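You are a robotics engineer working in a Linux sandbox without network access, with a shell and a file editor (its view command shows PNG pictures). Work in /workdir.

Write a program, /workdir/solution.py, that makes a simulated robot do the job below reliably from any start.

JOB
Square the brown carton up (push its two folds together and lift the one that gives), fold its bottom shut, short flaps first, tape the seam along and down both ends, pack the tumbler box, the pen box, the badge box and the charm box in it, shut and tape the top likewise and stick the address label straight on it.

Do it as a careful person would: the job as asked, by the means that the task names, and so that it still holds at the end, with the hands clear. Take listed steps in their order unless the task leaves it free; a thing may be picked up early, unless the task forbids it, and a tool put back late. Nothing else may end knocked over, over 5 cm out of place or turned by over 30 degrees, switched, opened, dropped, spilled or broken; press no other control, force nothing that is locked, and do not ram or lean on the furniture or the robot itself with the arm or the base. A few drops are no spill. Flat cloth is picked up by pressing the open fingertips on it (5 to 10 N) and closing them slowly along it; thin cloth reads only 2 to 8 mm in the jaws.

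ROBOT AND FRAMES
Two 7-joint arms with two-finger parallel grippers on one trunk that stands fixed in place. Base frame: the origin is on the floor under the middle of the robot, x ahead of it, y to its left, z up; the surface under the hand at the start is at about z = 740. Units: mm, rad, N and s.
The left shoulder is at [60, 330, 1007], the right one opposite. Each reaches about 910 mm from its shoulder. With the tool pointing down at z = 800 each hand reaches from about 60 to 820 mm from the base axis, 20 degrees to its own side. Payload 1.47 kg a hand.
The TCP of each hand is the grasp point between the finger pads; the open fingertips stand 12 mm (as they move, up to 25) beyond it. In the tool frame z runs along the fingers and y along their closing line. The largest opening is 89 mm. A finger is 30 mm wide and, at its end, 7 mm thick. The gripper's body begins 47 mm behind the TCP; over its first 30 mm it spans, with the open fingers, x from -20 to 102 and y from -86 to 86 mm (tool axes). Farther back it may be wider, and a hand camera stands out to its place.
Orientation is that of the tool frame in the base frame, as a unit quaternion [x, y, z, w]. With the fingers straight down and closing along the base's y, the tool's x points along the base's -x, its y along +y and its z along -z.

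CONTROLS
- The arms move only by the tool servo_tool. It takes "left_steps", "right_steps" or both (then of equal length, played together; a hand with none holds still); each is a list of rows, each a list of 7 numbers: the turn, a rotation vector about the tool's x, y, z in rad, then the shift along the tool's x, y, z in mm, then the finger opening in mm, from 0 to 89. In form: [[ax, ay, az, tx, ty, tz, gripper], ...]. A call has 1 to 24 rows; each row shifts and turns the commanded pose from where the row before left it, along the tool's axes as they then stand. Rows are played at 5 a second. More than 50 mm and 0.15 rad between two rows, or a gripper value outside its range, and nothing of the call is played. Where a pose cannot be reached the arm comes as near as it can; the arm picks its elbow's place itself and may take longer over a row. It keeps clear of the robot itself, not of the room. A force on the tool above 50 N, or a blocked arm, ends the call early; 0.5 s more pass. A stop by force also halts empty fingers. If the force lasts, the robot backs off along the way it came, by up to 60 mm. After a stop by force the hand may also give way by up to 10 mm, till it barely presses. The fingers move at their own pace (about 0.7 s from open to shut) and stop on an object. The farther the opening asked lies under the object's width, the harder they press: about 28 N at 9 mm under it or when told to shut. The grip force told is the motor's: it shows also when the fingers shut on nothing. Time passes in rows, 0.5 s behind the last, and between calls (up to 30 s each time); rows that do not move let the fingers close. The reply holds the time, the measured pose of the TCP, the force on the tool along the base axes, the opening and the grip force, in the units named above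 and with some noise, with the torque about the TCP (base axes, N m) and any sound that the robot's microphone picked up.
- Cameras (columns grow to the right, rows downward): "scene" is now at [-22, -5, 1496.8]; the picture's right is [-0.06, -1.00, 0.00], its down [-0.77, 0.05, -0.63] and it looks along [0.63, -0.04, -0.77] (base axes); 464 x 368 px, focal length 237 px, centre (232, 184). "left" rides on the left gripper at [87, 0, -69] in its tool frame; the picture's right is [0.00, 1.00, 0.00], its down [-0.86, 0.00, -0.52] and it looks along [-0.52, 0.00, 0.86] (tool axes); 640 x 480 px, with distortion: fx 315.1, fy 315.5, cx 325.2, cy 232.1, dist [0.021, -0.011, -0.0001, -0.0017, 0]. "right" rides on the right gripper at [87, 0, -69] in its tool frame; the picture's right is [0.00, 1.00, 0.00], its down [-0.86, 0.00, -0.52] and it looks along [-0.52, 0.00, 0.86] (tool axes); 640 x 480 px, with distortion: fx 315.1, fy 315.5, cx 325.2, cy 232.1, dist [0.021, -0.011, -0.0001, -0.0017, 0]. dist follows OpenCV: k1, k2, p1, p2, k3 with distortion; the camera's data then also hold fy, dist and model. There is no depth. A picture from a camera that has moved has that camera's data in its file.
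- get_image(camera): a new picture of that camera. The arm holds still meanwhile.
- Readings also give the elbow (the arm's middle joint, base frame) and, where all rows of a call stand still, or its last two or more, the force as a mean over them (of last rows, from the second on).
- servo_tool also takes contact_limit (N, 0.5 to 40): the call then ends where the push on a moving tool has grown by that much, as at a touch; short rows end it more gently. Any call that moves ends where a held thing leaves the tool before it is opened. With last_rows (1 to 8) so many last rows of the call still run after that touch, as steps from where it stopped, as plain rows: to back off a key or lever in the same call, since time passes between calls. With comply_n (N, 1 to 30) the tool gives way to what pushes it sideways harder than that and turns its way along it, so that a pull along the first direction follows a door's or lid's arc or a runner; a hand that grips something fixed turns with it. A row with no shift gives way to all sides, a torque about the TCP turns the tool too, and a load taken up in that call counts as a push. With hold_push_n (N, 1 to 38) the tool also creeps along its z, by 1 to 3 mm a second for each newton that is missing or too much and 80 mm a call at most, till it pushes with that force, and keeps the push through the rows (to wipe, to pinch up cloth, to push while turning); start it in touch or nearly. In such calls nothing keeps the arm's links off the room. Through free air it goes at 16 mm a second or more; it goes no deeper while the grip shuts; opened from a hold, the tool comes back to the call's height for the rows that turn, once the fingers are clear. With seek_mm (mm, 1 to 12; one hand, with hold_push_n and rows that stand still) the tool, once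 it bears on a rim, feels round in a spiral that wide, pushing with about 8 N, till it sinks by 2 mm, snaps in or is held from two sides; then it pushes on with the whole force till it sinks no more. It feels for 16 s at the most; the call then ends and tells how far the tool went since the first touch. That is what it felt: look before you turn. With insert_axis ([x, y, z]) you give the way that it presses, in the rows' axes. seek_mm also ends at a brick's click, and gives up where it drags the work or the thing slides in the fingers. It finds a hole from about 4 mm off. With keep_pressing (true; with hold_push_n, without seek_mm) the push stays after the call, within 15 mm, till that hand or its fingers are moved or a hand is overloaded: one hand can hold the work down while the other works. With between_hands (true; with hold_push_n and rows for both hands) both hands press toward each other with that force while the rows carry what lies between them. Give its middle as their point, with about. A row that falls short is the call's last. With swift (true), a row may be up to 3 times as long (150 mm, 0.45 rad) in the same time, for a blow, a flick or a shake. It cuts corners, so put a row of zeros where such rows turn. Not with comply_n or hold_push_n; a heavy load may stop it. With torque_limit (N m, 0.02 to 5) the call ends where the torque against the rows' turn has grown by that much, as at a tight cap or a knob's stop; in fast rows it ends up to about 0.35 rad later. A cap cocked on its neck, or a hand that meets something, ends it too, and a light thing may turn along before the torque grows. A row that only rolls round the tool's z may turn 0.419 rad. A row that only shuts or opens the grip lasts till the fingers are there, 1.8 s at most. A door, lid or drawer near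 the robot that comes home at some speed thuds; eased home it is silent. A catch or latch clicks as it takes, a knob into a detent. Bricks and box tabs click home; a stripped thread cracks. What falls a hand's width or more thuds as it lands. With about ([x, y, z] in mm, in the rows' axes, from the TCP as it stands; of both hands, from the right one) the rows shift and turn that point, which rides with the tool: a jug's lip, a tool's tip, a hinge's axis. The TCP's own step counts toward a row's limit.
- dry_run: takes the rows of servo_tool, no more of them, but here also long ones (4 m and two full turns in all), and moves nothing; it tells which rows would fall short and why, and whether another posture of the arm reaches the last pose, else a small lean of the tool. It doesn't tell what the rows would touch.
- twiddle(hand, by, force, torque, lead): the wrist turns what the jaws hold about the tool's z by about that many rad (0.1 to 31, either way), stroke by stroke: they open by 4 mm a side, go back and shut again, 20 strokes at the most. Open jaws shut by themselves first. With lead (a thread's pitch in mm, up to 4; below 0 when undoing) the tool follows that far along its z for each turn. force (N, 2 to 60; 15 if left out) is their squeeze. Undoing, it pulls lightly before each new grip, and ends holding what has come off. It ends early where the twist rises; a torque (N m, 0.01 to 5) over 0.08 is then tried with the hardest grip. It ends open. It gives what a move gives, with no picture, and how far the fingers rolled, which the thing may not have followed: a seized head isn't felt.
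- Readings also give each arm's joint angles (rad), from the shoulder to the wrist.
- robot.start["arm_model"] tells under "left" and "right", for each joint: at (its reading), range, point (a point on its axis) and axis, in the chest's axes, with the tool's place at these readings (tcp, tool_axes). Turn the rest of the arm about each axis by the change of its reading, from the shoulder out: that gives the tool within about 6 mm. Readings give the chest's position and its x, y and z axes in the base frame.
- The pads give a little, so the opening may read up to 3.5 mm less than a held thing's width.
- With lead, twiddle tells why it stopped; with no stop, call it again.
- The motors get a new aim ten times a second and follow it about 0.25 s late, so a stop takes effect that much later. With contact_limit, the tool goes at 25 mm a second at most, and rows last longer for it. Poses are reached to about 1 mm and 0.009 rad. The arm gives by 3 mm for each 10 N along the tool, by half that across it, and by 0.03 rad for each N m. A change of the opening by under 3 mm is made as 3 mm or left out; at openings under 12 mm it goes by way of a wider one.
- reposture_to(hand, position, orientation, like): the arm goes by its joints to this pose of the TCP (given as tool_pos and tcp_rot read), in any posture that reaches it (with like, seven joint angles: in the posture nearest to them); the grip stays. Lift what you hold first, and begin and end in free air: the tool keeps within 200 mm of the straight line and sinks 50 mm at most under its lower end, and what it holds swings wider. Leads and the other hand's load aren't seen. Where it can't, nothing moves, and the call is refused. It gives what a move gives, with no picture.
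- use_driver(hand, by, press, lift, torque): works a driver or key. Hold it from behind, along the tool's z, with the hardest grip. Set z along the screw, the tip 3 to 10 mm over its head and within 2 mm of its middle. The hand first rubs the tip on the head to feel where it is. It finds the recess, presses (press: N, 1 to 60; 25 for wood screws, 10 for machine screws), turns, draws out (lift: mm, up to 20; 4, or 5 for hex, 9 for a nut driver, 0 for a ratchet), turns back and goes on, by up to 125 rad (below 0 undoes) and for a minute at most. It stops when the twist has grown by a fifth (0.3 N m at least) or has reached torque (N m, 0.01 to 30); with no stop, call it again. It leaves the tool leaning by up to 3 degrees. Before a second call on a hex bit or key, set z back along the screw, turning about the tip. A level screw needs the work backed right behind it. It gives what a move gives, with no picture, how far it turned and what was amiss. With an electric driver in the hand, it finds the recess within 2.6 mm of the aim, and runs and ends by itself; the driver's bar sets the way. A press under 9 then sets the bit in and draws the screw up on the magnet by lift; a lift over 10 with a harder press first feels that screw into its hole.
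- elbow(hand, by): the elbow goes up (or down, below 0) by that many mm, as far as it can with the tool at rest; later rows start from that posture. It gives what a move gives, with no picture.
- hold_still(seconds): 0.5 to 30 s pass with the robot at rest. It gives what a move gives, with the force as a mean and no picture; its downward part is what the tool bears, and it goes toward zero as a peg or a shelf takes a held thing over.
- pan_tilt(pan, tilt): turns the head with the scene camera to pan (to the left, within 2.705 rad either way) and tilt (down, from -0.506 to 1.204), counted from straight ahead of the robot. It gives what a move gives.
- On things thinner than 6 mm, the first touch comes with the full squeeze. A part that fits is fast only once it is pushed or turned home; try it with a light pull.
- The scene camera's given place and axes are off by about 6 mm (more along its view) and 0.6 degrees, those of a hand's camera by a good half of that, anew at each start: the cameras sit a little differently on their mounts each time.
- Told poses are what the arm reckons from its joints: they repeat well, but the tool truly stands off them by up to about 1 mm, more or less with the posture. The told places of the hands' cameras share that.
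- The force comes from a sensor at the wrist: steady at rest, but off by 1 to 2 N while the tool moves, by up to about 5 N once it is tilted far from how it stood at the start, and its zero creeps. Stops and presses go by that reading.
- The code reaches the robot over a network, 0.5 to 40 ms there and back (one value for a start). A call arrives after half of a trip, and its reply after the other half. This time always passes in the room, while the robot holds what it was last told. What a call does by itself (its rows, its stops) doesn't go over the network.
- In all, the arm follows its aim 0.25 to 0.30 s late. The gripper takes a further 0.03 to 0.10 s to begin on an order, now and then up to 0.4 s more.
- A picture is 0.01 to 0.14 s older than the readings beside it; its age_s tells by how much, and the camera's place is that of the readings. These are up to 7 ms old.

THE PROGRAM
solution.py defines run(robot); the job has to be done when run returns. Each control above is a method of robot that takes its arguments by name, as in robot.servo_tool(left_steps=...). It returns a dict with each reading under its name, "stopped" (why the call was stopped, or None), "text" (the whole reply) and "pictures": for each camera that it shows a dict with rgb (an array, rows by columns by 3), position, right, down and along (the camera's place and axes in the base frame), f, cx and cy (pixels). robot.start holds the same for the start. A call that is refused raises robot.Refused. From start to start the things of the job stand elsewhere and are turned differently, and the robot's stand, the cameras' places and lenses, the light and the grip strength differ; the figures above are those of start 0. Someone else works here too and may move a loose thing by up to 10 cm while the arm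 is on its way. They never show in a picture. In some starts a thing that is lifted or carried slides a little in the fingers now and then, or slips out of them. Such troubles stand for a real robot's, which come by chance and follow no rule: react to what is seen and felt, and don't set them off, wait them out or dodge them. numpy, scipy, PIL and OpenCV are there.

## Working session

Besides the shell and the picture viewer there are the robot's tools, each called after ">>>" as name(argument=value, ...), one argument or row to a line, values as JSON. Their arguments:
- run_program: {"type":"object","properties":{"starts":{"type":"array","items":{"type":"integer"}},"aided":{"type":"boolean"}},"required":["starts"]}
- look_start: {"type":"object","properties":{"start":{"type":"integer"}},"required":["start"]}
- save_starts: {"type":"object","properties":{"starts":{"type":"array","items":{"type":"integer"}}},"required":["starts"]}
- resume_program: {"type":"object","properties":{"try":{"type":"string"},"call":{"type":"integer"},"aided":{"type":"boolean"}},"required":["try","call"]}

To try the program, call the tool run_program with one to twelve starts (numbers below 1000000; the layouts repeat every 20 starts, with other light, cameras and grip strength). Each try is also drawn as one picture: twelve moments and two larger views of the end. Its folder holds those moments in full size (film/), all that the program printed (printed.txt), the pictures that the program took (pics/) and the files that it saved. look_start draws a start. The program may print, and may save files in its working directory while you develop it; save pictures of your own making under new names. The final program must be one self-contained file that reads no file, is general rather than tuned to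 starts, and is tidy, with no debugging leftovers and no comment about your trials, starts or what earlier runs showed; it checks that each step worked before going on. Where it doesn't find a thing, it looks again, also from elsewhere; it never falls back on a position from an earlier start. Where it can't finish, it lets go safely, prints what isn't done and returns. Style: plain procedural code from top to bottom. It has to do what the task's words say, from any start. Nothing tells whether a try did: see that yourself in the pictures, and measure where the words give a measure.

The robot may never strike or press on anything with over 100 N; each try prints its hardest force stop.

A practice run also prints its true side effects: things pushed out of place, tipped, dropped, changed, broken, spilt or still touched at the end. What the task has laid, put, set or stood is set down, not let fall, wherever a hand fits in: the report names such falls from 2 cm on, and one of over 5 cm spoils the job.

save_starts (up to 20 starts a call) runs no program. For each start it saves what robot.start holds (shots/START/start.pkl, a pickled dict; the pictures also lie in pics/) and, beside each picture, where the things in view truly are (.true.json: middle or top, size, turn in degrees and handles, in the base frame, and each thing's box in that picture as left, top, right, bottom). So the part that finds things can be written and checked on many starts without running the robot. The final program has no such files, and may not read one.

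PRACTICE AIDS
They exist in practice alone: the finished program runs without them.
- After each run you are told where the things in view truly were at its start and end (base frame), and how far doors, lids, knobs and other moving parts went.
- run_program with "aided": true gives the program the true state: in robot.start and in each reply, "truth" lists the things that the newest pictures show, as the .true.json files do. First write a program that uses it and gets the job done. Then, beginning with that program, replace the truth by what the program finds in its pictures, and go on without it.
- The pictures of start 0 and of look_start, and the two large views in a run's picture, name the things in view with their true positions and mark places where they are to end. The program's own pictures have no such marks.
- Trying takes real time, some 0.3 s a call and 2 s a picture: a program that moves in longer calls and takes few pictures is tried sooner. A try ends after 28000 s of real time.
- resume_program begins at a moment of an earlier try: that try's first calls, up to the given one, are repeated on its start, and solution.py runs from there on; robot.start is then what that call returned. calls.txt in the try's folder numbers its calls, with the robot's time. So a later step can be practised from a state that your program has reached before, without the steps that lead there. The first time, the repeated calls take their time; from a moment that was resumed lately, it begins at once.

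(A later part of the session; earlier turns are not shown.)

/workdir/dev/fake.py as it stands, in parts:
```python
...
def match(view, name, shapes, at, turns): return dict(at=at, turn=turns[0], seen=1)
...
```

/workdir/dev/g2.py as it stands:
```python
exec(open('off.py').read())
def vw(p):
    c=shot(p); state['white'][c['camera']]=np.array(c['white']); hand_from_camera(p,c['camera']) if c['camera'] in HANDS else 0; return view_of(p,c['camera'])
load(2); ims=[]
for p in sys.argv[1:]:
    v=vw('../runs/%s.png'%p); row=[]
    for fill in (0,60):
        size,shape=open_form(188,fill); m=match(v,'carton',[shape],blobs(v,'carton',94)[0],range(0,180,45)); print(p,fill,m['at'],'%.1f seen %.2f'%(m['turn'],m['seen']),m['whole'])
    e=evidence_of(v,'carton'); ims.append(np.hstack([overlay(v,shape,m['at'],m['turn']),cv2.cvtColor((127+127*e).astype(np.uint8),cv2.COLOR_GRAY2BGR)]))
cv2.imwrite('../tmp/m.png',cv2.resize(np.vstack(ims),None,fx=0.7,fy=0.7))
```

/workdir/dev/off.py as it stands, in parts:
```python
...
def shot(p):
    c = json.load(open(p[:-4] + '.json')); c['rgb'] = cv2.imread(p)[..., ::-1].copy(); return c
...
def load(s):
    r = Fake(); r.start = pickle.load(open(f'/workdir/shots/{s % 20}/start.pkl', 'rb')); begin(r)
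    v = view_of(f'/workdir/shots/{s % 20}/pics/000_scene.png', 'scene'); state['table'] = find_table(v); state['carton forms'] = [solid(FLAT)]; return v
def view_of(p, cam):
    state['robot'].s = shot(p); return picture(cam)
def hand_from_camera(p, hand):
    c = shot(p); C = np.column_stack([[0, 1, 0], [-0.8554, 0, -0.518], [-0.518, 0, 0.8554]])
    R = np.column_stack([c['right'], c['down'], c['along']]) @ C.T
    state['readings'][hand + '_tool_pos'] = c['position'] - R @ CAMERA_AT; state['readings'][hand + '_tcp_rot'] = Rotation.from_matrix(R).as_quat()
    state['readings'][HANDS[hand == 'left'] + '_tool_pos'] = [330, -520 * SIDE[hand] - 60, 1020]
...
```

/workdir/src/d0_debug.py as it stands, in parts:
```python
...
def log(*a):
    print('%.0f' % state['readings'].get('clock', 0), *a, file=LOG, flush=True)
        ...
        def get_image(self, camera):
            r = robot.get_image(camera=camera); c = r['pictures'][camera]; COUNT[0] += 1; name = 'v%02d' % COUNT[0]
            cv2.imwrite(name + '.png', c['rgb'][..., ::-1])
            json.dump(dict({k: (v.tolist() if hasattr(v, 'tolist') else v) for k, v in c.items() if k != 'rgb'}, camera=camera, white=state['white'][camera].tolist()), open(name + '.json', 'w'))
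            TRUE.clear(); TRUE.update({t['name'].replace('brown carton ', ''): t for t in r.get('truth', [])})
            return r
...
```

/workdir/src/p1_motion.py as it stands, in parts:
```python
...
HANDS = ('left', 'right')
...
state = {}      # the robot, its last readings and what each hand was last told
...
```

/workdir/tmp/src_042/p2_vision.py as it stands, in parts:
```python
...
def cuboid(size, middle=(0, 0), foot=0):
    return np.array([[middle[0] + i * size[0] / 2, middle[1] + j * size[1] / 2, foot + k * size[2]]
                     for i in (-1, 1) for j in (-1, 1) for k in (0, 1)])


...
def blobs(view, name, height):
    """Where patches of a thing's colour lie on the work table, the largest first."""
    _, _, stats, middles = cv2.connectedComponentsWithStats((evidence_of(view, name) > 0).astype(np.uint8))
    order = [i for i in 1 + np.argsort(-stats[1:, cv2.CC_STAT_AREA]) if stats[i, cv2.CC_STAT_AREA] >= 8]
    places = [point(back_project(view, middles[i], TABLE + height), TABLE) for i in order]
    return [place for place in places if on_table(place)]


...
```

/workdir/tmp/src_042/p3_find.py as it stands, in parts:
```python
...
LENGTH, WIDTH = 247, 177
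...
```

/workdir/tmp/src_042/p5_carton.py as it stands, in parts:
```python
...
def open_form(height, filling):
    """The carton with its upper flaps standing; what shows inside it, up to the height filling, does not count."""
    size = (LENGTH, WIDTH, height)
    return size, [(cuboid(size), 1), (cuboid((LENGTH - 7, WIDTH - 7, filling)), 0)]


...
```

```bash
cd /workdir; cat src/p6_tape.py src/p7_label.py src/p8_run.py src/d0_debug.py; cat src/mk.sh src/rs.sh dev/b1.py
```

```text
# ---------------------------------------------------------------- taping

GUN_TILT = 43       # of the fingers from the normal of the gun's side; the handle then rests against the palm
GRIPPING_POSTURE = np.array([-0.6, -0.3, 0.1, 2.4, 0.9, 0.7, 1.7])
TAPING_POSTURE = np.array([1.6, -1.6, -1.45, 1.5, -0.5, 1.2, -0.25])       # the elbow out to the right
ROLLER = 11         # its radius
PUSH = 10           # on the roller


def gun_pose(roller, ahead, up):
    """The hand on the gun's handle, from the roller's place, the way that the gun points, and the side of its roll."""
    side = np.cross(ahead, up)
    return roller - 187 * ahead + 33.5 * up + side, frame(ahead * sin(GUN_TILT) - side * cos(GUN_TILT), -ahead), 0


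def resting_gun_pose(gun):
    ahead, up = heading(gun['turn']), heading(gun['turn'] + 90)
    return gun_pose(gun['at'] + 141.5 * ahead - 50.5 * up + 31.5 * Z, ahead, up)


def carrying_pose():
    """The gun still on its side, high up to the right of the carton."""
    return gun_pose(np.array([640, -600, 1020]), X, Y)


def taping_pose(along, height, angle):
    """The roller at a place over the seam, with the gun at an angle to the seam."""
    seam = heading(things['carton']['turn'])
    return gun_pose(in_carton(along, 0, height), -seam * cos(angle) - Z * sin(angle), Z * cos(angle) - seam * sin(angle))


def hovering_pose(top, angle):
    """The gun well above the right end of the carton, turned about the grip."""
    return taping_pose(-170 - 190 * cos(angle + 10), top + 260 - 190 * sin(angle + 10), angle)


def taping_stages(top):
    """The roller's way up the right end, along the seam and down the left end: place, height, gun angle, face's slope.

    The gun points into each face, since a push across it would pry the jaws open.
    """
    end = LENGTH / 2 + ROLLER
    return ([(-end, top - depth, 143, 180) for depth in (48, 34, 20, 8)]
            + [(along, top + ROLLER, np.interp(along, [-120, 0, 120], [108, 88, 50]), 90) for along in np.linspace(-114, 114, 11)]
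            + [(end, top - depth, 12, 0) for depth in (6, 20, 34, 48)])


def approach_path(top):
    along, height, angle, _ = taping_stages(top)[0]
    return [hovering_pose(top, angle), taping_pose(along - 30, top + 30, angle), taping_pose(along - 30, height, angle)]


def leaving_path(top, along, height, angle):
    """Off the face that the roller is on, and up."""
    away = np.sign(along) * (height < top)
    return [taping_pose(along + 18 * away, height + 15 * (not away), angle), taping_pose(along + 25 * away, top + 90, angle)]


def stroke_path(top):
    stages = [stage[:3] for stage in taping_stages(top)]
    return approach_path(top) + [taping_pose(*stage) for stage in stages] + leaving_path(top, *stages[-1])


def has_gun():
    """A twist can wedge the handle, so that the jaws stand wider than it is."""
    return 18 < reading('right', 'width') < 45 and reading('right', 'finger_force') > 8


def take_gun():
    """Grips the gun by its handle, coming down behind the roll, and lifts it."""
    for _ in range(4):
        find('gun')
        rest = opened(resting_gun_pose(things['gun']), 56)
        ready = shifted(over(rest, 20), 125 * Z)
        swing_like('right', carrying_pose(), GRIPPING_POSTURE)
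        insist(travel('right', ready, rest, raised('right', rest, 1000), carrying_pose()))
        found = spot(picture('right'), 'gun')
        if not found or np.linalg.norm(found['at'] - things['gun']['at']) > 20:
            continue
        if not (go('right', shifted(ready, -85 * Z), step=25) or go('right', over(rest, 20), rest, contact_limit=8)):
            set_jaws('right', 0)
            state.setdefault('gun home', things['gun'])
            if holds('right', 23) and not go('right', shifted(aim('right'), 50 * Z), step=8) and holds('right', 23):
                body = np.vstack([points_of(part) for part in parts_of('gun', things.pop('gun'))])
                state['load']['right'] = (body - rest[0]) @ rest[1]
                return
        set_jaws('right', 56)
        back_off('right', over(aim('right'), 20), ready)
    raise RuntimeError('the tape gun could not be picked up')


def lay_gun_down():
    """Lays the gun where it was taken from, if it is still in the hand."""
    rest = resting_gun_pose(state['gun home'])
    if has_gun():
        swing_like('right', carrying_pose(), GRIPPING_POSTURE)
        above = [raised('right', rest, 1000), shifted(rest, 60 * Z)]
        stopped = travel('right', *above, rest) or go('right', above[1], step=30)
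        insist(has_gun() and stopped)
    if has_gun():
        lower('right', rest)
    release('right', 56)
    things['gun'] = state['gun home']
    back_off('right', over(aim('right'), 20), raised('right', over(aim('right'), 20), 950))


def keep_gun_at_home():
    """Looks whether the gun lies where it belongs, and brings it there if it slipped from the hand."""
    for _ in range(3):
        find('gun')
        gun, home = things['gun'], state['gun home']
        if np.linalg.norm(gun['at'] - home['at']) < 25 and abs(wrap(gun['turn'] - home['turn'])) < 15:
            return state.pop('gun home')
        take_gun()
        lay_gun_down()
    raise RuntimeError('the tape gun could not be put back')


def holding_pose(top):
    return tips_on(in_carton(75, 66, top), Z, pitched(heading(things['carton']['turn'] - 40), 35), 0)


def bridge_flaps(top):
    """The left fingertips press both long flaps shut, one on each side of the seam."""
    seam = heading(things['carton']['turn'])
    path = [tips_on(in_carton(70, 0, top + height), Z, pitched(seam, pitch), 76)
            for height, pitch in ((85, 60), (0, 60), (-5, 48), (-8, 35))]
    insist(travel('left', *path, holding_pose(top), shifted(holding_pose(top), 120 * Z)))
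    set_elbow('left', 1300)
    insist(go('left', *path[1:], step=7, twist=4))
    if bear_down('left', shifted(path[-1], 8 * Z), 23) > 7:
        raise RuntimeError('the flaps do not lie flat')


def hold_beside_seam(top):
    """The left fingertips leave the seam to the gun and hold the carton down by its far flap."""
    pose = holding_pose(top)
    back_off('left', shifted(aim('left'), 35 * Z))
    insist(go('left', opened(shifted(pose, 35 * Z), 76), shifted(pose, 25 * Z)))
    bear_down('left', pose, 22)


def push_on(normal):
    return (force('right') - state['tare']) @ normal


def roll(stages, extra):
    """Rolls along one face with an even push. Gives the depth, beyond the arm's give, that this took."""
    seam = heading(things['carton']['turn'])
    for along, height, angle, slope in stages:
        normal = seam * cos(slope) + Z * sin(slope)
        give = 0.7 + 1.1 * sin(angle + 10 - slope) ** 2       # mm per N
        state['roller at'] = along, height, angle
        for _ in range(5):
            insist(go('right', shifted(taping_pose(along, height, angle), -(PUSH * give + extra) * normal), step=6, twist=3))
            missing = PUSH - push_on(normal)
            if reading('right', 'width') > 23.5:
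                missing = min(missing, 0)
            extra = np.clip(extra + 0.7 * missing * give, -10, 20)
            if missing < 1.5:
                break
    return extra


def round_corner(along, height, angle):
    """Carries the last push on toward an edge, so that the roller goes over it by itself."""
    pressed = aim('right')[0] - taping_pose(*state['roller at'])[0]
    state['roller at'] = along, height, angle
    insist(go('right', shifted(taping_pose(along, height, angle), pressed), step=4, twist=3))


def poise_gun(top):
    """Brings the gun over the right end, in the posture in which the arm can make the whole stroke."""
    hover = approach_path(top)[0]
    entry = shifted(hover, np.array([0, -120, 0]))
    insist(go('right', raised('right', aim('right'), 1000), carrying_pose(), step=30))
    if not swing_like('right', entry, TAPING_POSTURE):
        insist(change_posture('right', [entry, *stroke_path(top)], []))
    insist(go('right', entry, hover))
    set_elbow('right', 1075)
    wait(0.5)
    state['tare'] = force('right')      # the gun's weight, and the sensor's zero at this tilt


def run_tape(top):
    """The roller comes clear of each edge before it is pushed onto the next face; pushed into an edge it would jam."""
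    stages = taping_stages(top)
    insist(go('right', *approach_path(top), step=25))
    roll(stages[:4], -8)
    for height in range(2, 30, 5):
        round_corner(stages[0][0], top + height, 135)
        if height > ROLLER and push_on(-heading(things['carton']['turn'])) < 2:
            break
    insist(go('right', taping_pose(stages[4][0], top + max(height, ROLLER + 4), stages[4][2]), step=6, twist=3))
    extra = roll(stages[4:10], -2)
    hold_beside_seam(top)
    roll(stages[10:-4], extra)
    round_corner(LENGTH / 2 + 6, top + ROLLER, 32)
    along, height, angle, _ = stages[-4]
    insist(go('right', taping_pose(along + 8, top + 3, 22), taping_pose(along + 8, height, angle), step=4, twist=3))
    roll(stages[-4:], -2)


def lift_gun(top):
    """Draws the gun off the carton, which cuts the tape, and takes it back level, under the left arm."""
    if 'roller at' in state:
        along, height, angle = state.pop('roller at')
        if back_off('right', *leaving_path(top, along, height, angle)):
            go('right', shifted(aim('right'), 120 * Z))
        go('right', taping_pose(min(along, -60), top + 90, angle), hovering_pose(top, 60))


def tape_share(view, places):
    """The share of these places in line with the seam at which the tape stands out from the card beside it."""
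    across = heading(things['carton']['turn'] - 90)
    points = np.array([[place + offset * across for offset in (-12, -6, 6, 12, -56, -46, 46, 56)] for place in places])
    saturation, value = (np.median(sample(view, view[key], points).reshape(-1, 2, 4), axis=2) for key in ('saturation', 'value'))
    return np.mean((saturation[:, 0] > saturation[:, 1] + 0.08) | (value[:, 0] > 1.12 * value[:, 1]))


def is_taped(top):
    """Looks at the seam and at both ends."""
    size = (LENGTH, WIDTH, top - TABLE)
    state['carton forms'] = [(size, [(cuboid(size), 1), (cuboid((LENGTH - 20, 56, 0), foot=size[2]), 0)])]
    if tape_share(find_carton(), [in_carton(along, 0, top) for along in range(-110, 111, 10)]) < 0.7:
        things['carton']['size'][2] += 60
        return False
    for hand, aside in (('right', 85), ('left', -40)):
        tail = [in_carton(SIDE[hand] * LENGTH / 2, 0, top - depth) for depth in range(12, 41, 4)]
        if tape_share(look(hand, tail[-1], 260, 45, aside), tail) < 0.7:
            return False
    return True


def tape_seam(top):
    for _ in range(3):
        make_way('left', (in_carton(0, 0, top),))
        bridge_flaps(top)
        things['carton']['size'][2] = top - TABLE
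        take_gun()
        try:
            poise_gun(top)
            run_tape(top)
        except RuntimeError as trouble:
            print('A stroke of tape was broken off: %s.' % trouble)
        lift_gun(top)
        lay_gun_down()
        back_off('left', shifted(aim('left'), 100 * Z))
        keep_gun_at_home()
        if is_taped(top):
            return
    raise RuntimeError('the tape does not run along the seam and down both ends')


# ---------------------------------------------------------------- the label

def pinch_pose(tips, pointing, pitch, camera_side, opening):
    """The jaws one above the other, with the fingers pointing that way and down by pitch."""
    axes = frame(heading(pointing) * cos(pitch) - Z * sin(pitch), heading(pointing + 90 * camera_side))
    return tips - 25 * axes[:, 2], axes, opening


def laying_pose(camera_side, height, pitch, back=0, opening=0):
    return pinch_pose(in_carton(42 + back, 41, UPRIGHT + height), things['carton']['turn'] - 180, pitch, camera_side, opening)


def take_label():
    """Pinches the end of the label that stands out over its block; gives the side on which the camera then is."""
    for _ in range(4):
        find('label block')
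        stand = things['label block']
        pointing = wrap(stand['turn'], 180)
        end = stand['at'] + 90 * Z - 42 * heading(pointing)
        paths = {side: [pinch_pose(end - back * heading(pointing), pointing, 0, side, 24) for back in (50, 0)] for side in (-1, 1)}
        sides = [side for side in paths if clearance(paths[side], others('label block')) > 10 and reachable('left', paths[side])]
        if not sides:
            break
        ready, pinch = paths[sides[0]]
        insist(travel('left', ready, pinch))
        if go('left', pinch, step=10, contact_limit=6):
            back_off('left', ready)
            continue
        set_jaws('left', 0)
        go('left', opened(shifted(pinch, 50 * Z), 0), step=5)
        state['load']['left'] = np.array([[x, y, 125] for x in (-38, 38) for y in (-50, 50)])
        return sides[0]
    raise RuntimeError('the label could not be taken')


def label_on_carton():
    """Where the label lies on the carton, seen from above, or None."""
    view = look('right', in_carton(0, 0, UPRIGHT), 280)
    found = match(view, 'label', [[(cuboid((*LABEL, 0), foot=UPRIGHT - TABLE), 1)]], in_carton(0, 41, TABLE), [things['carton']['turn']])
    return found if found['seen'] > 0.3 and gaps(found['at'][None] + Z, [things['carton']])[0] < 0 else None


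def lay_label(side):
    """Lowers the label till its free end lies on the carton, and draws the jaws off its other end."""
    make_way('left', laying_pose(side, 100, 38))
    insist(travel('left', laying_pose(side, 100, 38), laying_pose(side, 16, 38), laying_pose(side, 16, 42, 50)))
    insist(go('left', laying_pose(side, 16, 38), step=8))
    go('left', laying_pose(side, 17, 42, 0, 10))
    go('left', laying_pose(side, 17, 42, 50, 10), step=5)
    state['load']['left'] = ()
    back_off('left', shifted(aim('left'), 80 * Z))


def rub_label(label):
    """Presses it on all over, from its middle outward."""
    lengthwise = heading(things['carton']['turn'] + wrap(label['turn'] - things['carton']['turn'], 180))
    poses = [tips_on(point(label['at'] + along * lengthwise, UPRIGHT), Z, pitched(lengthwise, 65), opening)
             for opening in (14, 50) for along in (0, -24, -48, 24, 48)]
    make_way('left', *poses)
    insist(travel('left', shifted(poses[0], 15 * Z), *poses))
    for pose in poses:
        insist(go('left', shifted(pose, 15 * Z)))
        bear_down('left', shifted(pose, -3 * Z), 9)
        back_off('left', shifted(pose, 15 * Z))
    back_off('left', shifted(aim('left'), 80 * Z))


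def stick_label():
    for _ in range(3):
        lay_label(take_label())
        label = label_on_carton()
        if label:
            rub_label(label)
            label = label_on_carton()
            if not label or abs(wrap(label['turn'] - things['carton']['turn'], 90)) > 6:
                raise RuntimeError('the label does not lie straight on the carton')
            return
    raise RuntimeError('the label did not stay on the carton')


# ---------------------------------------------------------------- the job

def let_go():
    """Sets down whatever is still held and takes both hands away."""
    if state.get('carton held'):
        move({hand: [shifted(aim(hand), (TABLE + 60 - aim(hand)[0][2]) * Z)] for hand in HANDS}, contact_limit=5)
        release_carton()
    if 'gun home' in state and len(state['load']['right']):
        lay_gun_down()
    for hand in HANDS:
        if len(state['load'][hand]):
            lower(hand, shifted(aim(hand), (TABLE + 50 - aim(hand)[0][2]) * Z))
            release(hand, reading(hand, 'width') + 12)
        back_off(hand, raised(hand, aim(hand), 1020))
        park(hand)


def run(robot):
    begin(robot)
    steps = [('finding the things', survey), ('choosing a place to work', choose_work_place),
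             ('squaring the carton up', square_up), ('standing it on its top flaps', stand_carton),
             ('folding the bottom', fold_flaps, INVERTED), ('taping the bottom', tape_seam, INVERTED),
             ('turning the carton over', flip_carton), ('packing the boxes', pack_boxes),
             ('folding the top', fold_flaps, UPRIGHT), ('taping the top', tape_seam, UPRIGHT),
             ('sticking the label on', stick_label)]
    try:
        while steps:
            steps[0][1](*steps[0][2:])
            steps.pop(0)
        print('The carton is packed, taped and labelled.')
    except Exception as trouble:
        print('Stopped: %s. Not done: %s.' % (trouble, ', '.join(step[0] for step in steps)))
    try:
        let_go()
    except Exception as trouble:
        print('The hands could not be parked: %s.' % trouble)


# ---------------------------------------------------------------- development only
import json, time, sys, traceback
np.set_printoptions(precision=1, suppress=True, linewidth=200)
LOG = open('log.txt', 'w')
TRUE = {}
def log(*a):
    print('%.0f' % state['readings'].get('clock', 0), *a, file=LOG, flush=True)
def save(camera, name):
    c = state['robot'].get_image(camera=camera)['pictures'][camera]
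    cv2.imwrite(name + '.png', c['rgb'][..., ::-1])
    json.dump({k: (v.tolist() if hasattr(v, 'tolist') else v) for k, v in c.items() if k != 'rgb'}, open(name + '.json', 'w'))
_move, _change_posture, _spot, _picture = move, change_posture, spot, picture
def caller():
    f = sys._getframe(2); names = []
    while f and len(names) < 2:
        if f.f_code.co_name not in ('go', 'move', '<lambda>', 'both', 'wrapped', '<listcomp>'): names.append(f.f_code.co_name)
        f = f.f_back
    return '<'.join(names)
def move(paths, *a, **k):
    r = _move(paths, *a, **k)
    log(caller(), *['%s %s F%s w%.1f' % (h[0], measured(h)[0].round().astype(int), force(h), reading(h, 'width')) + (' g%.0f' % reading(h, 'finger_force') if 'gun home' in state and h == 'right' else '') for h in paths], state['sounds'][-1].strip().split('\n')[0][:40], ('STOP ' + r[:110]) if r else '')
    if r and 'short' in r: log('   joints', [reading(h, 'joint angles').round(2).tolist() for h in paths], [p[-1][0] for p in paths.values()], state['readings']['text'].split('head pan')[-1][20:250].strip())
    return r
def change_posture(hand, path, tried):
    q = reading(hand, 'joint angles'); r = _change_posture(hand, path, tried); log('POSTURE', hand, q, reading(hand, 'joint angles'), r or ''); return r
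COUNT = [0]
def picture(camera):
    robot = state['robot']
    class Spy:
        def get_image(self, camera):
            r = robot.get_image(camera=camera); c = r['pictures'][camera]; COUNT[0] += 1; name = 'v%02d' % COUNT[0]
            cv2.imwrite(name + '.png', c['rgb'][..., ::-1])
            json.dump(dict({k: (v.tolist() if hasattr(v, 'tolist') else v) for k, v in c.items() if k != 'rgb'}, camera=camera, white=state['white'][camera].tolist()), open(name + '.json', 'w'))
            TRUE.clear(); TRUE.update({t['name'].replace('brown carton ', ''): t for t in r.get('truth', [])})
            return r
    state['robot'] = Spy()
    try: return _picture(camera)
    finally: state['robot'] = robot
def spot(view, name):
    f = _spot(view, name); t = TRUE.get({'gun': 'blue tape gun'}.get(name, name)); s = ''
    if t and 'centre' in t: s = 'true %s %s' % (t['centre'], t['yaw'])
    if name == 'carton' and 'left wall' in TRUE and 'right wall' in TRUE and 'brown carton' in TRUE:
        s = 'true %s %s ' % ((np.array(TRUE['left wall']['centre']) + TRUE['right wall']['centre']) / 2, TRUE['brown carton']['yaw'] + 180) + ' '.join('%s=%.0f' % (''.join(w[0] if w != 'back' else 'k' for w in n.split()), t['now']) for n, t in sorted(TRUE.items()) if 'now' in t)
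    log('SPOT v%02d' % COUNT[0], name, f and '%s %.1f form %d %s' % (f['at'][:2], f['turn'], f['form'], 'clear' if f['clear'] else 'UNCLEAR'), s)
    return f
def traced(f):
    def wrapped(*a, **k):
        log('==', f.__name__, *[x for x in a if isinstance(x, (str, int, float, tuple)) and len(str(x)) < 40])
        try: r = f(*a, **k)
        except Exception as e: log('RAISED', f.__name__, repr(e)[:200], '' if isinstance(e, RuntimeError) else traceback.format_exc()); raise
        if isinstance(r, (bool, np.bool_, float)): log('   ->', f.__name__, r if isinstance(r, (bool, np.bool_)) else round(r, 1))
        if f.__name__ in KEEP: dump(f.__name__)
        return r
    return wrapped
KEEP = ('survey', 'choose_work_place', 'square_up', 'stand_carton', 'fold_flaps', 'tape_seam', 'flip_carton', 'pack_boxes', 'pack', 'stick_label')
def dump(name):
    wait(0.5)
    d = {k: v for k, v in state.items() if k not in ('robot', 'readings', 'sounds', 'work room', 'fixtures')}
    import pickle; pickle.dump((d, things, state['fixtures']), open('at%04.0f_%s.pkl' % (state['readings']['clock'], name), 'wb'))
for n in KEEP + ('plan_drag', 'raise_fold', 'turn_carton', 'true_up_camera', 'fold_short_flaps', 'fold_long_flaps', 'bridge_flaps', 'take_gun', 'run_tape', 'poise_gun', 'lay_gun_down', 'keep_gun_at_home', 'hold_beside_seam', 'roll', 'lift_gun', 'move_aside', 'carry', 'seize', 'lower', 'bear_down', 'inside', 'tape_share', 'is_taped', 'lay_label', 'rub_label', 'push_to_near_wall', 'take_label', 'let_go'):
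    globals()[n] = traced(globals()[n])

def restore(robot, data):
    import pickle, base64
    d, t, f = pickle.loads(base64.b64decode(data))
    state.update(d); state.update(robot=robot, readings=dict(robot.start), sounds=[], fixtures=f); things.update(t)
    state['work room'] = np.zeros((1, 3))
_match = match
def match(view, name, *a):
    f = _match(view, name, *a)
    if name == 'label': log('LABEL v%02d' % COUNT[0], f, TRUE.get('address label'))
    return f
_set_elbow = set_elbow
def set_elbow(hand, height):
    e = reading(hand, 'elbow'); _set_elbow(hand, height); log('ELBOW', hand, e, reading(hand, 'elbow'), reading(hand, 'joint angles').round(2).tolist())
_swing_like = swing_like
def swing_like(hand, pose, posture):
    q = reading(hand, 'joint angles'); r = _swing_like(hand, pose, posture); log('SWING', hand, q, reading(hand, 'joint angles'), r); return r
#!/bin/bash
cd /workdir/src; cat "$@" > ../solution.py; python3 -m py_compile ../solution.py; python3 undefined.py ../solution.py; date
#!/bin/bash
# usage: rs.sh try pklprefix body.py   -> builds a solution.py that goes on from that dump; prints the call number
cd /workdir/src; pk=$(ls ../runs/$1/at$2_*.pkl | head -1)
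echo "DUMP = '$(base64 -w0 $pk)'" > ../tmp/dump.py
./mk.sh p[1-8]_*.py d0_debug.py ../tmp/dump.py $3
t=$((10#$2)); grep hold_still ../runs/$1/calls.txt | awk -v t=$t '($2-t)^2<0.6'
_is_taped = is_taped
def is_taped(top):
    if not _is_taped(top): raise RuntimeError('not taped')
    return True
def run(robot):
    restore(robot, DUMP)
    try:
        tape_seam(INVERTED); flip_carton(); pack_boxes(); fold_flaps(UPRIGHT); tape_seam(UPRIGHT); stick_label(); let_go()
    except Exception as e: log(traceback.format_exc())
```

```bash
cd /workdir/dev; python3 g2.py 043_start2/v07 038_start14/v29 038_start14/v41 038_start14/v49 038_start12/v64
```

```text
043_start2/v07 0 [ 466.7 -202.9  740. ] 122.9 seen 0.70 True
043_start2/v07 60 [ 466.2 -202.1  740. ] 122.9 seen 0.70 True
038_start14/v29 0 [ 522. -192.  740.] -60.7 seen 0.84 True
038_start14/v29 60 [ 522.3 -191.9  740. ] 119.2 seen 0.83 True
038_start14/v41 0 [ 522.  -193.4  740. ] 119.4 seen 0.83 True
038_start14/v41 60 [ 521.2 -192.3  740. ] 119.0 seen 0.84 True
038_start14/v49 0 [ 520.9 -191.9  740. ] 119.4 seen 0.81 True
038_start14/v49 60 [ 521.6 -192.4  740. ] -60.9 seen 0.83 True
038_start12/v64 0 [ 498.1 -227.   740. ] 119.5 seen 0.70 True
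038_start12/v64 60 [ 497.8 -227.2  740. ] -60.5 seen 0.74 True
```

View /workdir/tmp/m.png

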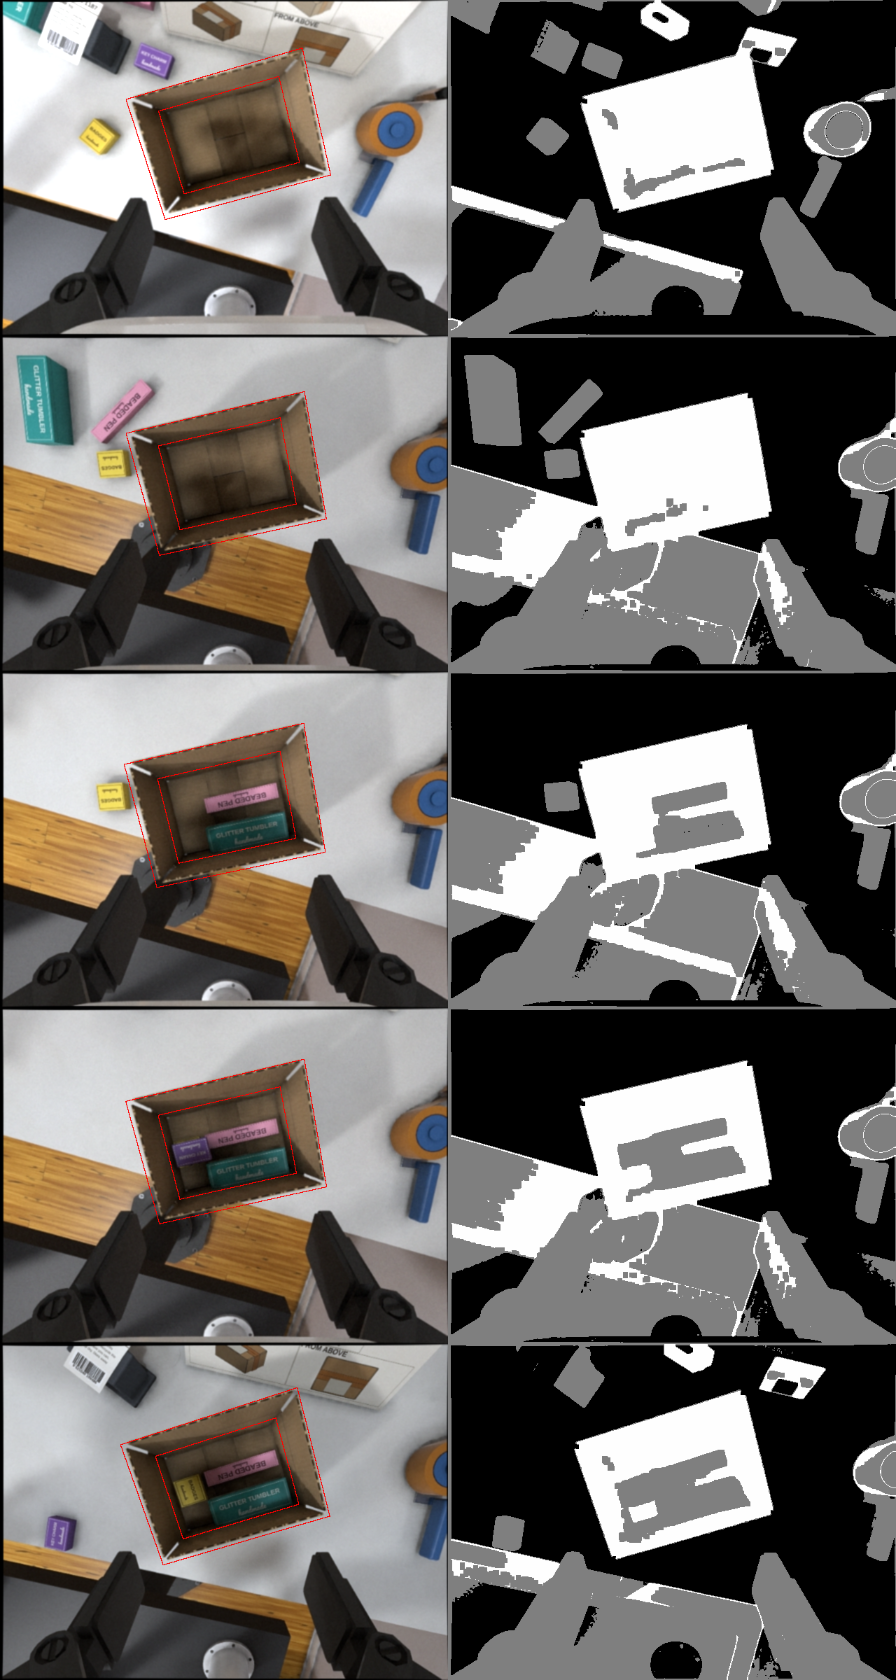

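```bash
cd /workdir/dev; cat > g3.py <<'E'
exec(open('off.py').read())
def vw(p):
    c=shot(p); state['white'][c['camera']]=np.array(c['white']); hand_from_camera(p,c['camera']) if c['camera'] in HANDS else 0; return view_of(p,c['camera'])
load(2)
for p in sys.argv[1:]:
    v=vw('../runs/%s.png'%p)
    for d in (0,4,8,12,16):
        size=(LENGTH-d,WIDTH-d,188); shape=[(cuboid(size),1),(cuboid((LENGTH-7,WIDTH-7,60)),0)]
        m=match(v,'carton',[shape],blobs(v,'carton',94)[0],range(0,180,45)); print(p,d,m['at'],'%.1f seen %.2f sum %.0f'%(m['turn'],m['seen'],m['sum']),m['whole'])
E
python3 g3.py 043_start2/v07 038_start14/v29 038_start14/v49 038_start12/v64 038_start12/v53; grep -n "SPOT.*carton" ../runs/038_start14/log.txt | cut -c1-200 | tail -22; grep -n "SPOT.*carton" ../runs/043_start2/log.txt | cut -c1-160 | head -5
```

```text
043_start2/v07 0 [ 466.2 -202.1  740. ] 122.9 seen 0.70 sum 17006 True
043_start2/v07 4 [ 467.  -202.3  740. ] 122.7 seen 0.81 sum 18362 True
043_start2/v07 8 [ 468.1 -202.9  740. ] 121.9 seen 0.92 sum 19057 True
043_start2/v07 12 [ 467.7 -203.1  740. ] 122.1 seen 0.96 sum 18450 True
043_start2/v07 16 [ 467.3 -203.8  740. ] 122.5 seen 0.96 sum 17057 True
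038_start14/v29 0 [ 522.3 -191.9  740. ] 119.2 seen 0.83 sum 19984 True
038_start14/v29 4 [ 524.3 -193.   740. ] 119.6 seen 0.91 sum 20490 True
038_start14/v29 8 [ 524.8 -192.7  740. ] 118.8 seen 0.97 sum 20189 True
038_start14/v29 12 [ 525.7 -192.2  740. ] 119.2 seen 0.98 sum 19025 True
038_start14/v29 16 [ 523.6 -191.7  740. ] 121.2 seen 0.99 sum 17472 True
038_start14/v49 0 [ 521.6 -192.4  740. ] -60.9 seen 0.83 sum 20199 True
038_start14/v49 4 [ 523.6 -193.4  740. ] -60.9 seen 0.92 sum 20653 True
038_start14/v49 8 [ 523.8 -193.7  740. ] -61.0 seen 0.98 sum 20303 True
038_start14/v49 12 [ 522.8 -194.8  740. ] -60.4 seen 0.99 sum 19094 True
038_start14/v49 16 [ 521.9 -194.3  740. ] -60.6 seen 1.00 sum 17568 True
038_start12/v64 0 [ 497.8 -227.2  740. ] -60.5 seen 0.74 sum 18683 True
038_start12/v64 4 [ 499.2 -226.8  740. ] -60.9 seen 0.86 sum 19909 True
038_start12/v64 8 [ 499.8 -227.4  740. ] -61.0 seen 0.94 sum 20066 True
038_start12/v64 12 [ 498.5 -228.5  740. ] 119.6 seen 0.95 sum 19024 True
038_start12/v64 16 [ 497.3 -228.7  740. ] 119.4 seen 0.96 sum 17559 True
038_start12/v53 0 [ 499.1 -226.5  740. ] 119.2 seen 0.76 sum 18886 True
038_start12/v53 4 [ 500.4 -227.2  740. ] 119.2 seen 0.89 sum 20218 True
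038_start12/v53 8 [ 500.9 -226.9  740. ] 118.8 seen 0.97 sum 20392 True
038_start12/v53 12 [ 500.4 -226.1  740. ] -60.8 seen 0.98 sum 19309 True
038_start12/v53 16 [ 503.7 -227.3  740. ] 118.2 seen 0.98 sum 17750 True
504:852 SPOT v60 carton [ 421.3 -112.5] 148.2 form 0 UNCLEAR true [ 524.5 -195.5  792. ] 119.0 kbf=90 ktf=1 kw=90 ftf=-0 ltf=0 lw=90 rtf=0 rw=90
506:855 SPOT v61 carton [ 526.7 -194.5] 120.4 form 0 UNCLEAR 
509:861 SPOT v62 carton [ 529.6 -198.8] 118.5 form 0 UNCLEAR true [ 524.5 -195.5  792. ] 119.0 ktf=1 kw=90 ftf=-0 ltf=0 lw=90 rtf=0 rw=90
512:868 SPOT v63 carton [ 523.1 -193.2] 119.6 form 0 UNCLEAR true [ 524.5 -195.5  792. ] 119.0 kbf=90 ktf=1 kw=90 ftf=-0 lbf=90 ltf=0 lw=90 rtf=0 rw=90
514:870 SPOT v64 carton [ 423.6 -113. ] -32.2 form 0 UNCLEAR true [ 524.5 -195.5  792. ] 119.0 kbf=90 ktf=1 kw=90 ftf=-0 ltf=0 lw=90 rbf=90 rtf=0 rw=90
516:874 SPOT v65 carton [ 526.5 -194.3] 120.2 form 0 UNCLEAR 
518:877 SPOT v66 carton [ 531.1 -195.3] 116.3 form 0 UNCLEAR 
520:879 SPOT v67 carton [ 523.1 -192.6] -60.7 form 0 UNCLEAR true [ 524.5 -195.5  792. ] 119.0 kbf=90 ktf=1 kw=90 ftf=-0 lbf=90 ltf=0 lw=90 rtf=0 rw=90
522:882 SPOT v68 carton [ 420.6 -111.4] 147.8 form 0 UNCLEAR true [ 524.5 -195.5  792. ] 119.0 kbf=90 ktf=1 kw=90 ftf=-0 ltf=0 lw=90 rbf=90 rtf=0 rw=90
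524:886 SPOT v69 carton [ 526.3 -194.4] 120.5 form 0 UNCLEAR 
526:888 SPOT v70 carton [ 524.  -193.5] 119.6 form 0 UNCLEAR true [ 524.5 -195.5  792. ] 119.0 kbf=90 ktf=1 kw=90 ftf=-0 ltf=0 lw=90 rbf=90 rtf=0 rw=90
528:889 SPOT v71 carton [ 523.4 -193.2] -60.7 form 0 UNCLEAR true [ 524.5 -195.5  792. ] 119.0 kbf=90 ktf=1 kw=90 ftf=-0 lbf=90 ltf=0 lw=90 rtf=0 rw=90
530:892 SPOT v72 carton [ 523.3 -192.3] 119.4 form 0 UNCLEAR true [ 524.5 -195.5  792. ] 119.0 kbf=90 ktf=1 kw=90 ftf=-0 ltf=0 lw=90 rbf=90 rtf=0 rw=90
532:896 SPOT v73 carton [ 523.3 -193.1] 119.4 form 0 UNCLEAR true [ 524.5 -195.5  792. ] 119.0 kbf=90 ktf=1 kw=90 ftf=-0 lbf=90 ltf=0 lw=90 rtf=0 rw=90
534:899 SPOT v74 carton [ 537.2 -197.5] 115.4 form 0 UNCLEAR 
536:903 SPOT v75 carton [ 523.1 -192.7] 119.2 form 0 UNCLEAR true [ 524.5 -195.5  792. ] 119.0 kbf=90 ktf=1 kw=90 ftf=-0 lbf=90 ltf=0 lw=90 rtf=0 rw=90
538:905 SPOT v76 carton [ 423.1 -113.4] -30.9 form 0 UNCLEAR true [ 524.5 -195.5  792. ] 119.0 kbf=90 ktf=1 kw=90 ftf=-0 ltf=0 lw=90 rbf=90 rtf=0 rw=90
540:908 SPOT v77 carton [ 526.3 -194.6] 120.4 form 0 UNCLEAR 
542:913 SPOT v78 carton [ 516. -204.] 124.9 form 0 UNCLEAR 
544:916 SPOT v79 carton [ 523.7 -193. ] 119.2 form 0 UNCLEAR true [ 524.5 -195.5  792. ] 119.0 kbf=90 ktf=1 kw=90 ftf=-0 lbf=90 ltf=0 lw=90 rtf=0 rw=90
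546:919 SPOT v80 carton [ 424.5 -111.8] -33.2 form 0 UNCLEAR true [ 524.5 -195.5  792. ] 119.0 kbf=90 ktf=1 kw=90 ftf=-0 ltf=0 lw=90 rbf=90 rtf=0 rw=90
548:922 SPOT v81 carton [ 526.5 -194.2] 120.5 form 0 UNCLEAR 
105:399 SPOT v04 carton [ 478.3 -209.2] 123.6 form 0 clear true [ 478.5 -209.5  876. ] 122.0 kbf=90 kw=90 fbf=90 ftf=1 lbf=90 ltf=-0 lw=90 rbf=90 rw=90
129:458 SPOT v07 carton [ 465.3 -200.7] 122.9 form 0 UNCLEAR true [ 465.5 -203.   792. ] 122.0 kbf=90 ktf=1 kw=90 ftf=0 lbf=90 ltf=-0 lw=90 rtf=0 rw=90
131:459 SPOT v08 carton [ 464.8 -200.5] 122.4 form 0 UNCLEAR true [ 465.5 -203.   792. ] 122.0 kbf=90 ktf=1 kw=90 ftf=0 lbf=90 ltf=-0 lw=90 rtf=0 rw=90
133:461 SPOT v09 carton [ 464.5 -200.7] 122.2 form 0 UNCLEAR true [ 465.5 -203.   792. ] 122.0 kbf=90 ktf=1 kw=90 ftf=0 ltf=-0 lw=90 rbf=90 rtf=0 rw=90
135:465 SPOT v10 carton [ 464.9 -200.1] 122.8 form 0 UNCLEAR true [ 465.5 -203.   792. ] 122.0 kbf=90 ktf=1 kw=90 ftf=0 lbf=90 ltf=-0 lw=90 rtf=0 rw=90
```

```bash
cd /workdir/dev; grep -n "SPOT.*carton" ../runs/042_start2/log.txt | cut -c1-140 | head -14; ls ../runs | tail -12; sed -i 's/size=(LENGTH-d,WIDTH-d,188)/size=(LENGTH-d,WIDTH-d,H)/; s/WIDTH-7,60)/WIDTH-7,F)/; s/^load(2)/load(2); H,F=int(sys.argv[1]),int(sys.argv[2])/; s/sys.argv\[1:\]:/sys.argv[3:]:/' g3.py
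```

```text
4:8 SPOT v01 carton [ 397.4 -221.3] 100.4 form 0 clear 
14:16 SPOT v03 carton [ 392.2 -234.3] 100.9 form 0 clear 
30:32 SPOT v09 carton [ 392.7 -234.6] 100.7 form 0 clear 
47:85 SPOT v10 carton [ 412.7 -356. ] 99.8 form 2 clear 
73:145 SPOT v11 carton [ 473.6 -203.5] 119.4 form 0 clear true [ 470.5 -202.5  876. ] 119.0 kbf=0 kw=90 fbf=0 ftf=0 lbf=0 lw=90 rbf=-0 rw=90
76:149 SPOT v12 carton [ 473.3 -202.3] 119.5 form 0 clear true [ 470.5 -202.5  876. ] 119.0 kbf=0 kw=90 fbf=0 ftf=0 lbf=0 lw=90 rbf=-0 rtf=0
78:155 SPOT v13 carton [ 470.5 -204. ] -60.7 form 0 clear true [ 470.5 -202.5  876. ] 119.0 kbf=0 ktf=1 kw=90 fbf=0 lbf=0 ltf=-0 lw=90 rbf=-
108:244 SPOT v14 carton [ 471.  -203.3] 120.0 form 0 clear true [ 471.5 -205.   876. ] 120.0 kbf=50 kw=90 fbf=50 ftf=1 lbf=88 ltf=-0 lw=90 r
209:410 SPOT v18 carton [ 477.1 -208.8] 122.1 form 0 clear true [ 476.5 -209.   876. ] 121.0 kbf=90 kw=90 fbf=90 ftf=1 lbf=90 ltf=-0 lw=90 r
038_start12
038_start14
038_start4
038_start5
038_start9
039_start3
040_start3
041_start2
041_start3
042_start2
042_start8
043_start2
```

```bash
cd /workdir/dev; python3 g3.py 271 0 042_start2/v11 042_start2/v12 042_start8/v13 2>&1 | head -20; grep -n "SPOT.*carton" ../runs/042_start8/log.txt | cut -c1-140 | head -14
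```

```text
042_start2/v11 0 [ 473.5 -203.7  740. ] 119.5 seen 0.85 sum 28803 True
042_start2/v11 4 [ 473.4 -203.6  740. ] 119.4 seen 0.93 sum 29654 True
042_start2/v11 8 [ 473.2 -203.2  740. ] 119.4 seen 0.97 sum 29493 True
042_start2/v11 12 [ 474.5 -202.1  740. ] -60.6 seen 0.99 sum 28410 True
042_start2/v11 16 [ 475.1 -202.   740. ] -59.0 seen 0.99 sum 26898 True
042_start2/v12 0 [ 473.1 -202.3  740. ] 119.5 seen 0.86 sum 31408 True
042_start2/v12 4 [ 472.3 -200.9  740. ] 119.6 seen 0.94 sum 32244 True
042_start2/v12 8 [ 471.8 -200.2  740. ] 119.4 seen 0.98 sum 32038 True
042_start2/v12 12 [ 472.9 -199.2  740. ] 119.4 seen 0.99 sum 30834 True
042_start2/v12 16 [ 472.8 -197.6  740. ] 119.4 seen 0.99 sum 29182 True
042_start8/v13 0 [ 453.4 -232.   740. ] 16.3 seen 0.28 sum 10462 True
042_start8/v13 4 [ 454.6 -231.8  740. ] 16.3 seen 0.29 sum 10209 True
042_start8/v13 8 [ 457.2 -229.8  740. ] 18.5 seen 0.29 sum 9878 True
042_start8/v13 12 [ 458.7 -228.1  740. ] 20.1 seen 0.30 sum 9535 True
042_start8/v13 16 [ 461.  -226.7  740. ] 22.2 seen 0.30 sum 9135 True
4:8 SPOT v01 carton [ 492.2 -142.9] 91.1 form 0 clear 
14:16 SPOT v03 carton [ 489.  -151.7] 90.0 form 0 clear 
46:67 SPOT v08 carton [ 488.9 -149.5] 90.1 form 0 clear 
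63:120 SPOT v09 carton [ 484.4 -239.4] 89.8 form 1 clear true [ 488.  -242.5  828. ] 90.0 kbf=0 ktf=0 kw=96 lbf=-0 ltf=-0 lw=84 rbf=0 rtf=-0
85:170 SPOT v10 carton [ 514.5 -215.4] 119.4 form 0 clear true [ 514.  -211.5  876. ] 119.0 kbf=0 kw=90 fbf=0 ftf=0 lbf=0 lw=90 rbf=-0 rw=90
88:173 SPOT v11 carton [ 516.  -215.9] -60.5 form 0 clear true [ 514.  -211.5  876. ] 119.0 kbf=0 kw=90 fbf=0 ftf=0 lbf=0 lw=90 rbf=-0 rtf=0
91:180 SPOT v12 carton [ 515.4 -213.1] -60.7 form 0 clear true [ 514.  -211.5  876. ] 119.0 kbf=0 ktf=1 kw=90 fbf=0 lbf=0 ltf=-0 lw=90 rbf=-
119:268 SPOT v13 carton [ 517.  -218.6] 118.5 form 0 clear true [ 517.  -214.5  876. ] 119.0 kbf=50 kw=90 fbf=50 ftf=1 lbf=87 ltf=-0 lw=90 r
220:420 SPOT v17 carton [ 521.5 -223. ] 120.9 form 0 clear true [ 519.5 -219.   876. ] 119.0 kbf=90 kw=90 fbf=90 ftf=1 lbf=90 ltf=-0 lw=90 r
328:584 SPOT v21 carton [ 525.6 -223.6] 120.4 form 0 clear true [ 524.5 -219.5  876. ] 119.0 kbf=90 kw=90 fbf=90 ftf=-0 lbf=90 ltf=-0 lw=90 
436:736 SPOT v25 carton [ 525.3 -221.6] 119.2 form 0 clear true [ 526.  -219.5  876. ] 119.0 kbf=90 kw=90 fbf=90 ftf=2 lbf=90 ltf=-0 lw=90 r
```

```bash
cd /workdir/src; python3 - <<'E'
s=open('p5_carton.py').read()
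s=s.replace('''    size = (LENGTH, WIDTH, height)
    return size, [(cuboid(size), 1), (cuboid((LENGTH - 7, WIDTH - 7, filling)), 0)]''','''    return (LENGTH, WIDTH, height), [(cuboid((LENGTH - 6, WIDTH - 6, height)), 1), (cuboid((LENGTH - 7, WIDTH - 7, filling)), 0)]''')
open('p5_carton.py','w').write(s)
s=open('d0_debug.py').read()
s+='''
def snap(tag, *cameras):
    for camera in cameras:
        r = state['robot'].get_image(camera=camera); cv2.imwrite('s%04.0f_%s_%s.png' % (state['readings']['clock'], tag, camera), r['pictures'][camera]['rgb'][..., ::-1])
        for t in r.get('truth', []):
            if 'label' in t['name']: log('TRUTH', tag, {k: v for k, v in t.items() if k not in ('box',)})
def snapped(f, *cameras):
    def wrapped(*a, **k):
        r = f(*a, **k); snap(f.__name__, *cameras); return r
    return wrapped
for n in ('take_label', 'lay_label'):
    globals()[n] = snapped(globals()[n], 'left', 'scene')
'''
open('d0_debug.py','w').write(s)
E
./mk.sh p[1-8]_*.py d0_debug.py; cat ../dev/all.sh; ls ../shots/10; cat ../shots/10/pics/*scene.true.json 2>/dev/null | head -c 2500
```

```text
undefined Spy line 1727
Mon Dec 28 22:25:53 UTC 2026
#!/bin/bash
cd /workdir/dev; export OMP_NUM_THREADS=1; (python3 fake.py 0 1 2 3 4 5 6 7 8 9 > ../tmp/f0.txt 2>&1 &  python3 fake.py 10 11 12 13 14 15 16 17 18 19 > ../tmp/f1.txt 2>&1; wait); cat ../tmp/f0.txt ../tmp/f1.txt | sed 's/The carton is packed, taped and labelled./OK/; s/Not done.*//; s/the \(left\|right\) arm/\1/g; s/change_posture/cp/g' | grep -v "^   sim" | cut -c1-400
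pics
start.pkl
{"time_s": 0.0, "things": [{"name": "brown carton", "centre": [500.0, -134.0, 742.0], "size": [240.0, 101.0, 4.0], "yaw": -100.0, "tilt": 0, "foot_top_z": [740.0, 743.0]}, {"name": "tumbler box", "centre": [620.0, 163.0, 768.0], "size": [160.0, 56.0, 56.0], "yaw": -74.0, "tilt": 0, "foot_top_z": [740.0, 796.0], "box": [195, 170, 226, 188]}, {"name": "brown carton inside", "top": [456.0, -126.0, 828.0], "size": [228.0, 158.0], "yaw": -100.0}, {"name": "pen box", "centre": [493.0, 39.0, 752.0], "size": [155.0, 32.0, 24.0], "yaw": 174.0, "tilt": 0, "foot_top_z": [740.0, 764.0], "box": [225, 188, 238, 217]}, {"name": "badge box", "centre": [476.0, 167.0, 755.0], "size": [56.0, 56.0, 30.0], "yaw": 29.0, "tilt": 0, "foot_top_z": [740.0, 770.0], "box": [198, 195, 213, 211]}, {"name": "charm box", "centre": [406.0, 255.0, 752.0], "size": [70.0, 48.0, 24.0], "yaw": 162.0, "tilt": 0, "foot_top_z": [740.0, 764.0], "box": [175, 205, 193, 222]}, {"name": "address label", "centre": [740.0, 105.0, 830.0], "size": [76.0, 114.0, 0.0], "yaw": -107.0, "tilt": 0, "foot_top_z": [829.0, 831.0], "box": [213, 148, 234, 165]}, {"name": "brown carton front bottom flap", "centre": [407.0, -118.0, 742.0], "handles": [[379.0, -74.0, 742.0]], "moves": "turns", "axis": [0.17, 0.99, 0.0], "pivot": [450.0, -125.0, 742.0], "now": 0.0, "shut_open": [90.0, 0.0], "box": [237, 216, 289, 236]}, {"name": "brown carton left bottom flap", "centre": [417.0, -84.0, 749.0], "handles": [[378.0, -105.0, 750.0]], "moves": "turns", "axis": [-0.17, -0.98, 0.03], "pivot": [459.0, -91.0, 749.0], "now": 0.0, "shut_open": [90.0, 0.0], "box": [237, 207, 275, 230]}, {"name": "brown carton left wall", "centre": [505.0, -99.0, 749.0], "moves": "turns", "axis": [-0.99, 0.17, 0.0], "pivot": [491.0, -183.0, 750.0],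 "now": 2.0, "shut_open": [90.0, 0.0], "box": [241, 192, 278, 214]}, {"name": "brown carton back bottom flap", "centre": [378.0, -285.0, 752.0], "handles": [[337.0, -318.0, 752.0]], "moves": "turns", "axis": [-0.17, -0.99, 0.0], "pivot": [421.0, -293.0, 752.0], "now": 0.0, "shut_open": [90.0, 0.0], "box": [274, 215, 330, 245]}, {"name": "brown carton back wall", "centre": [471.0, -301.0, 752.0], "moves": "turns", "axis": [-0.99, 0.17, 0.0], "pivot": [450.0, -419.0, 750.0], "now": 178.0, "shut_open": [90.0, 0.0], "box": [276, 198, 329, 227]}, {"name": "brown carton left top flap", "centre": [594.0, -114.0, 749.0], "handles": [[628.0, -120.0, 749.0]], "moves": "turns", "axis": [0.17, 0.98, -0.03], "pivot": [
```

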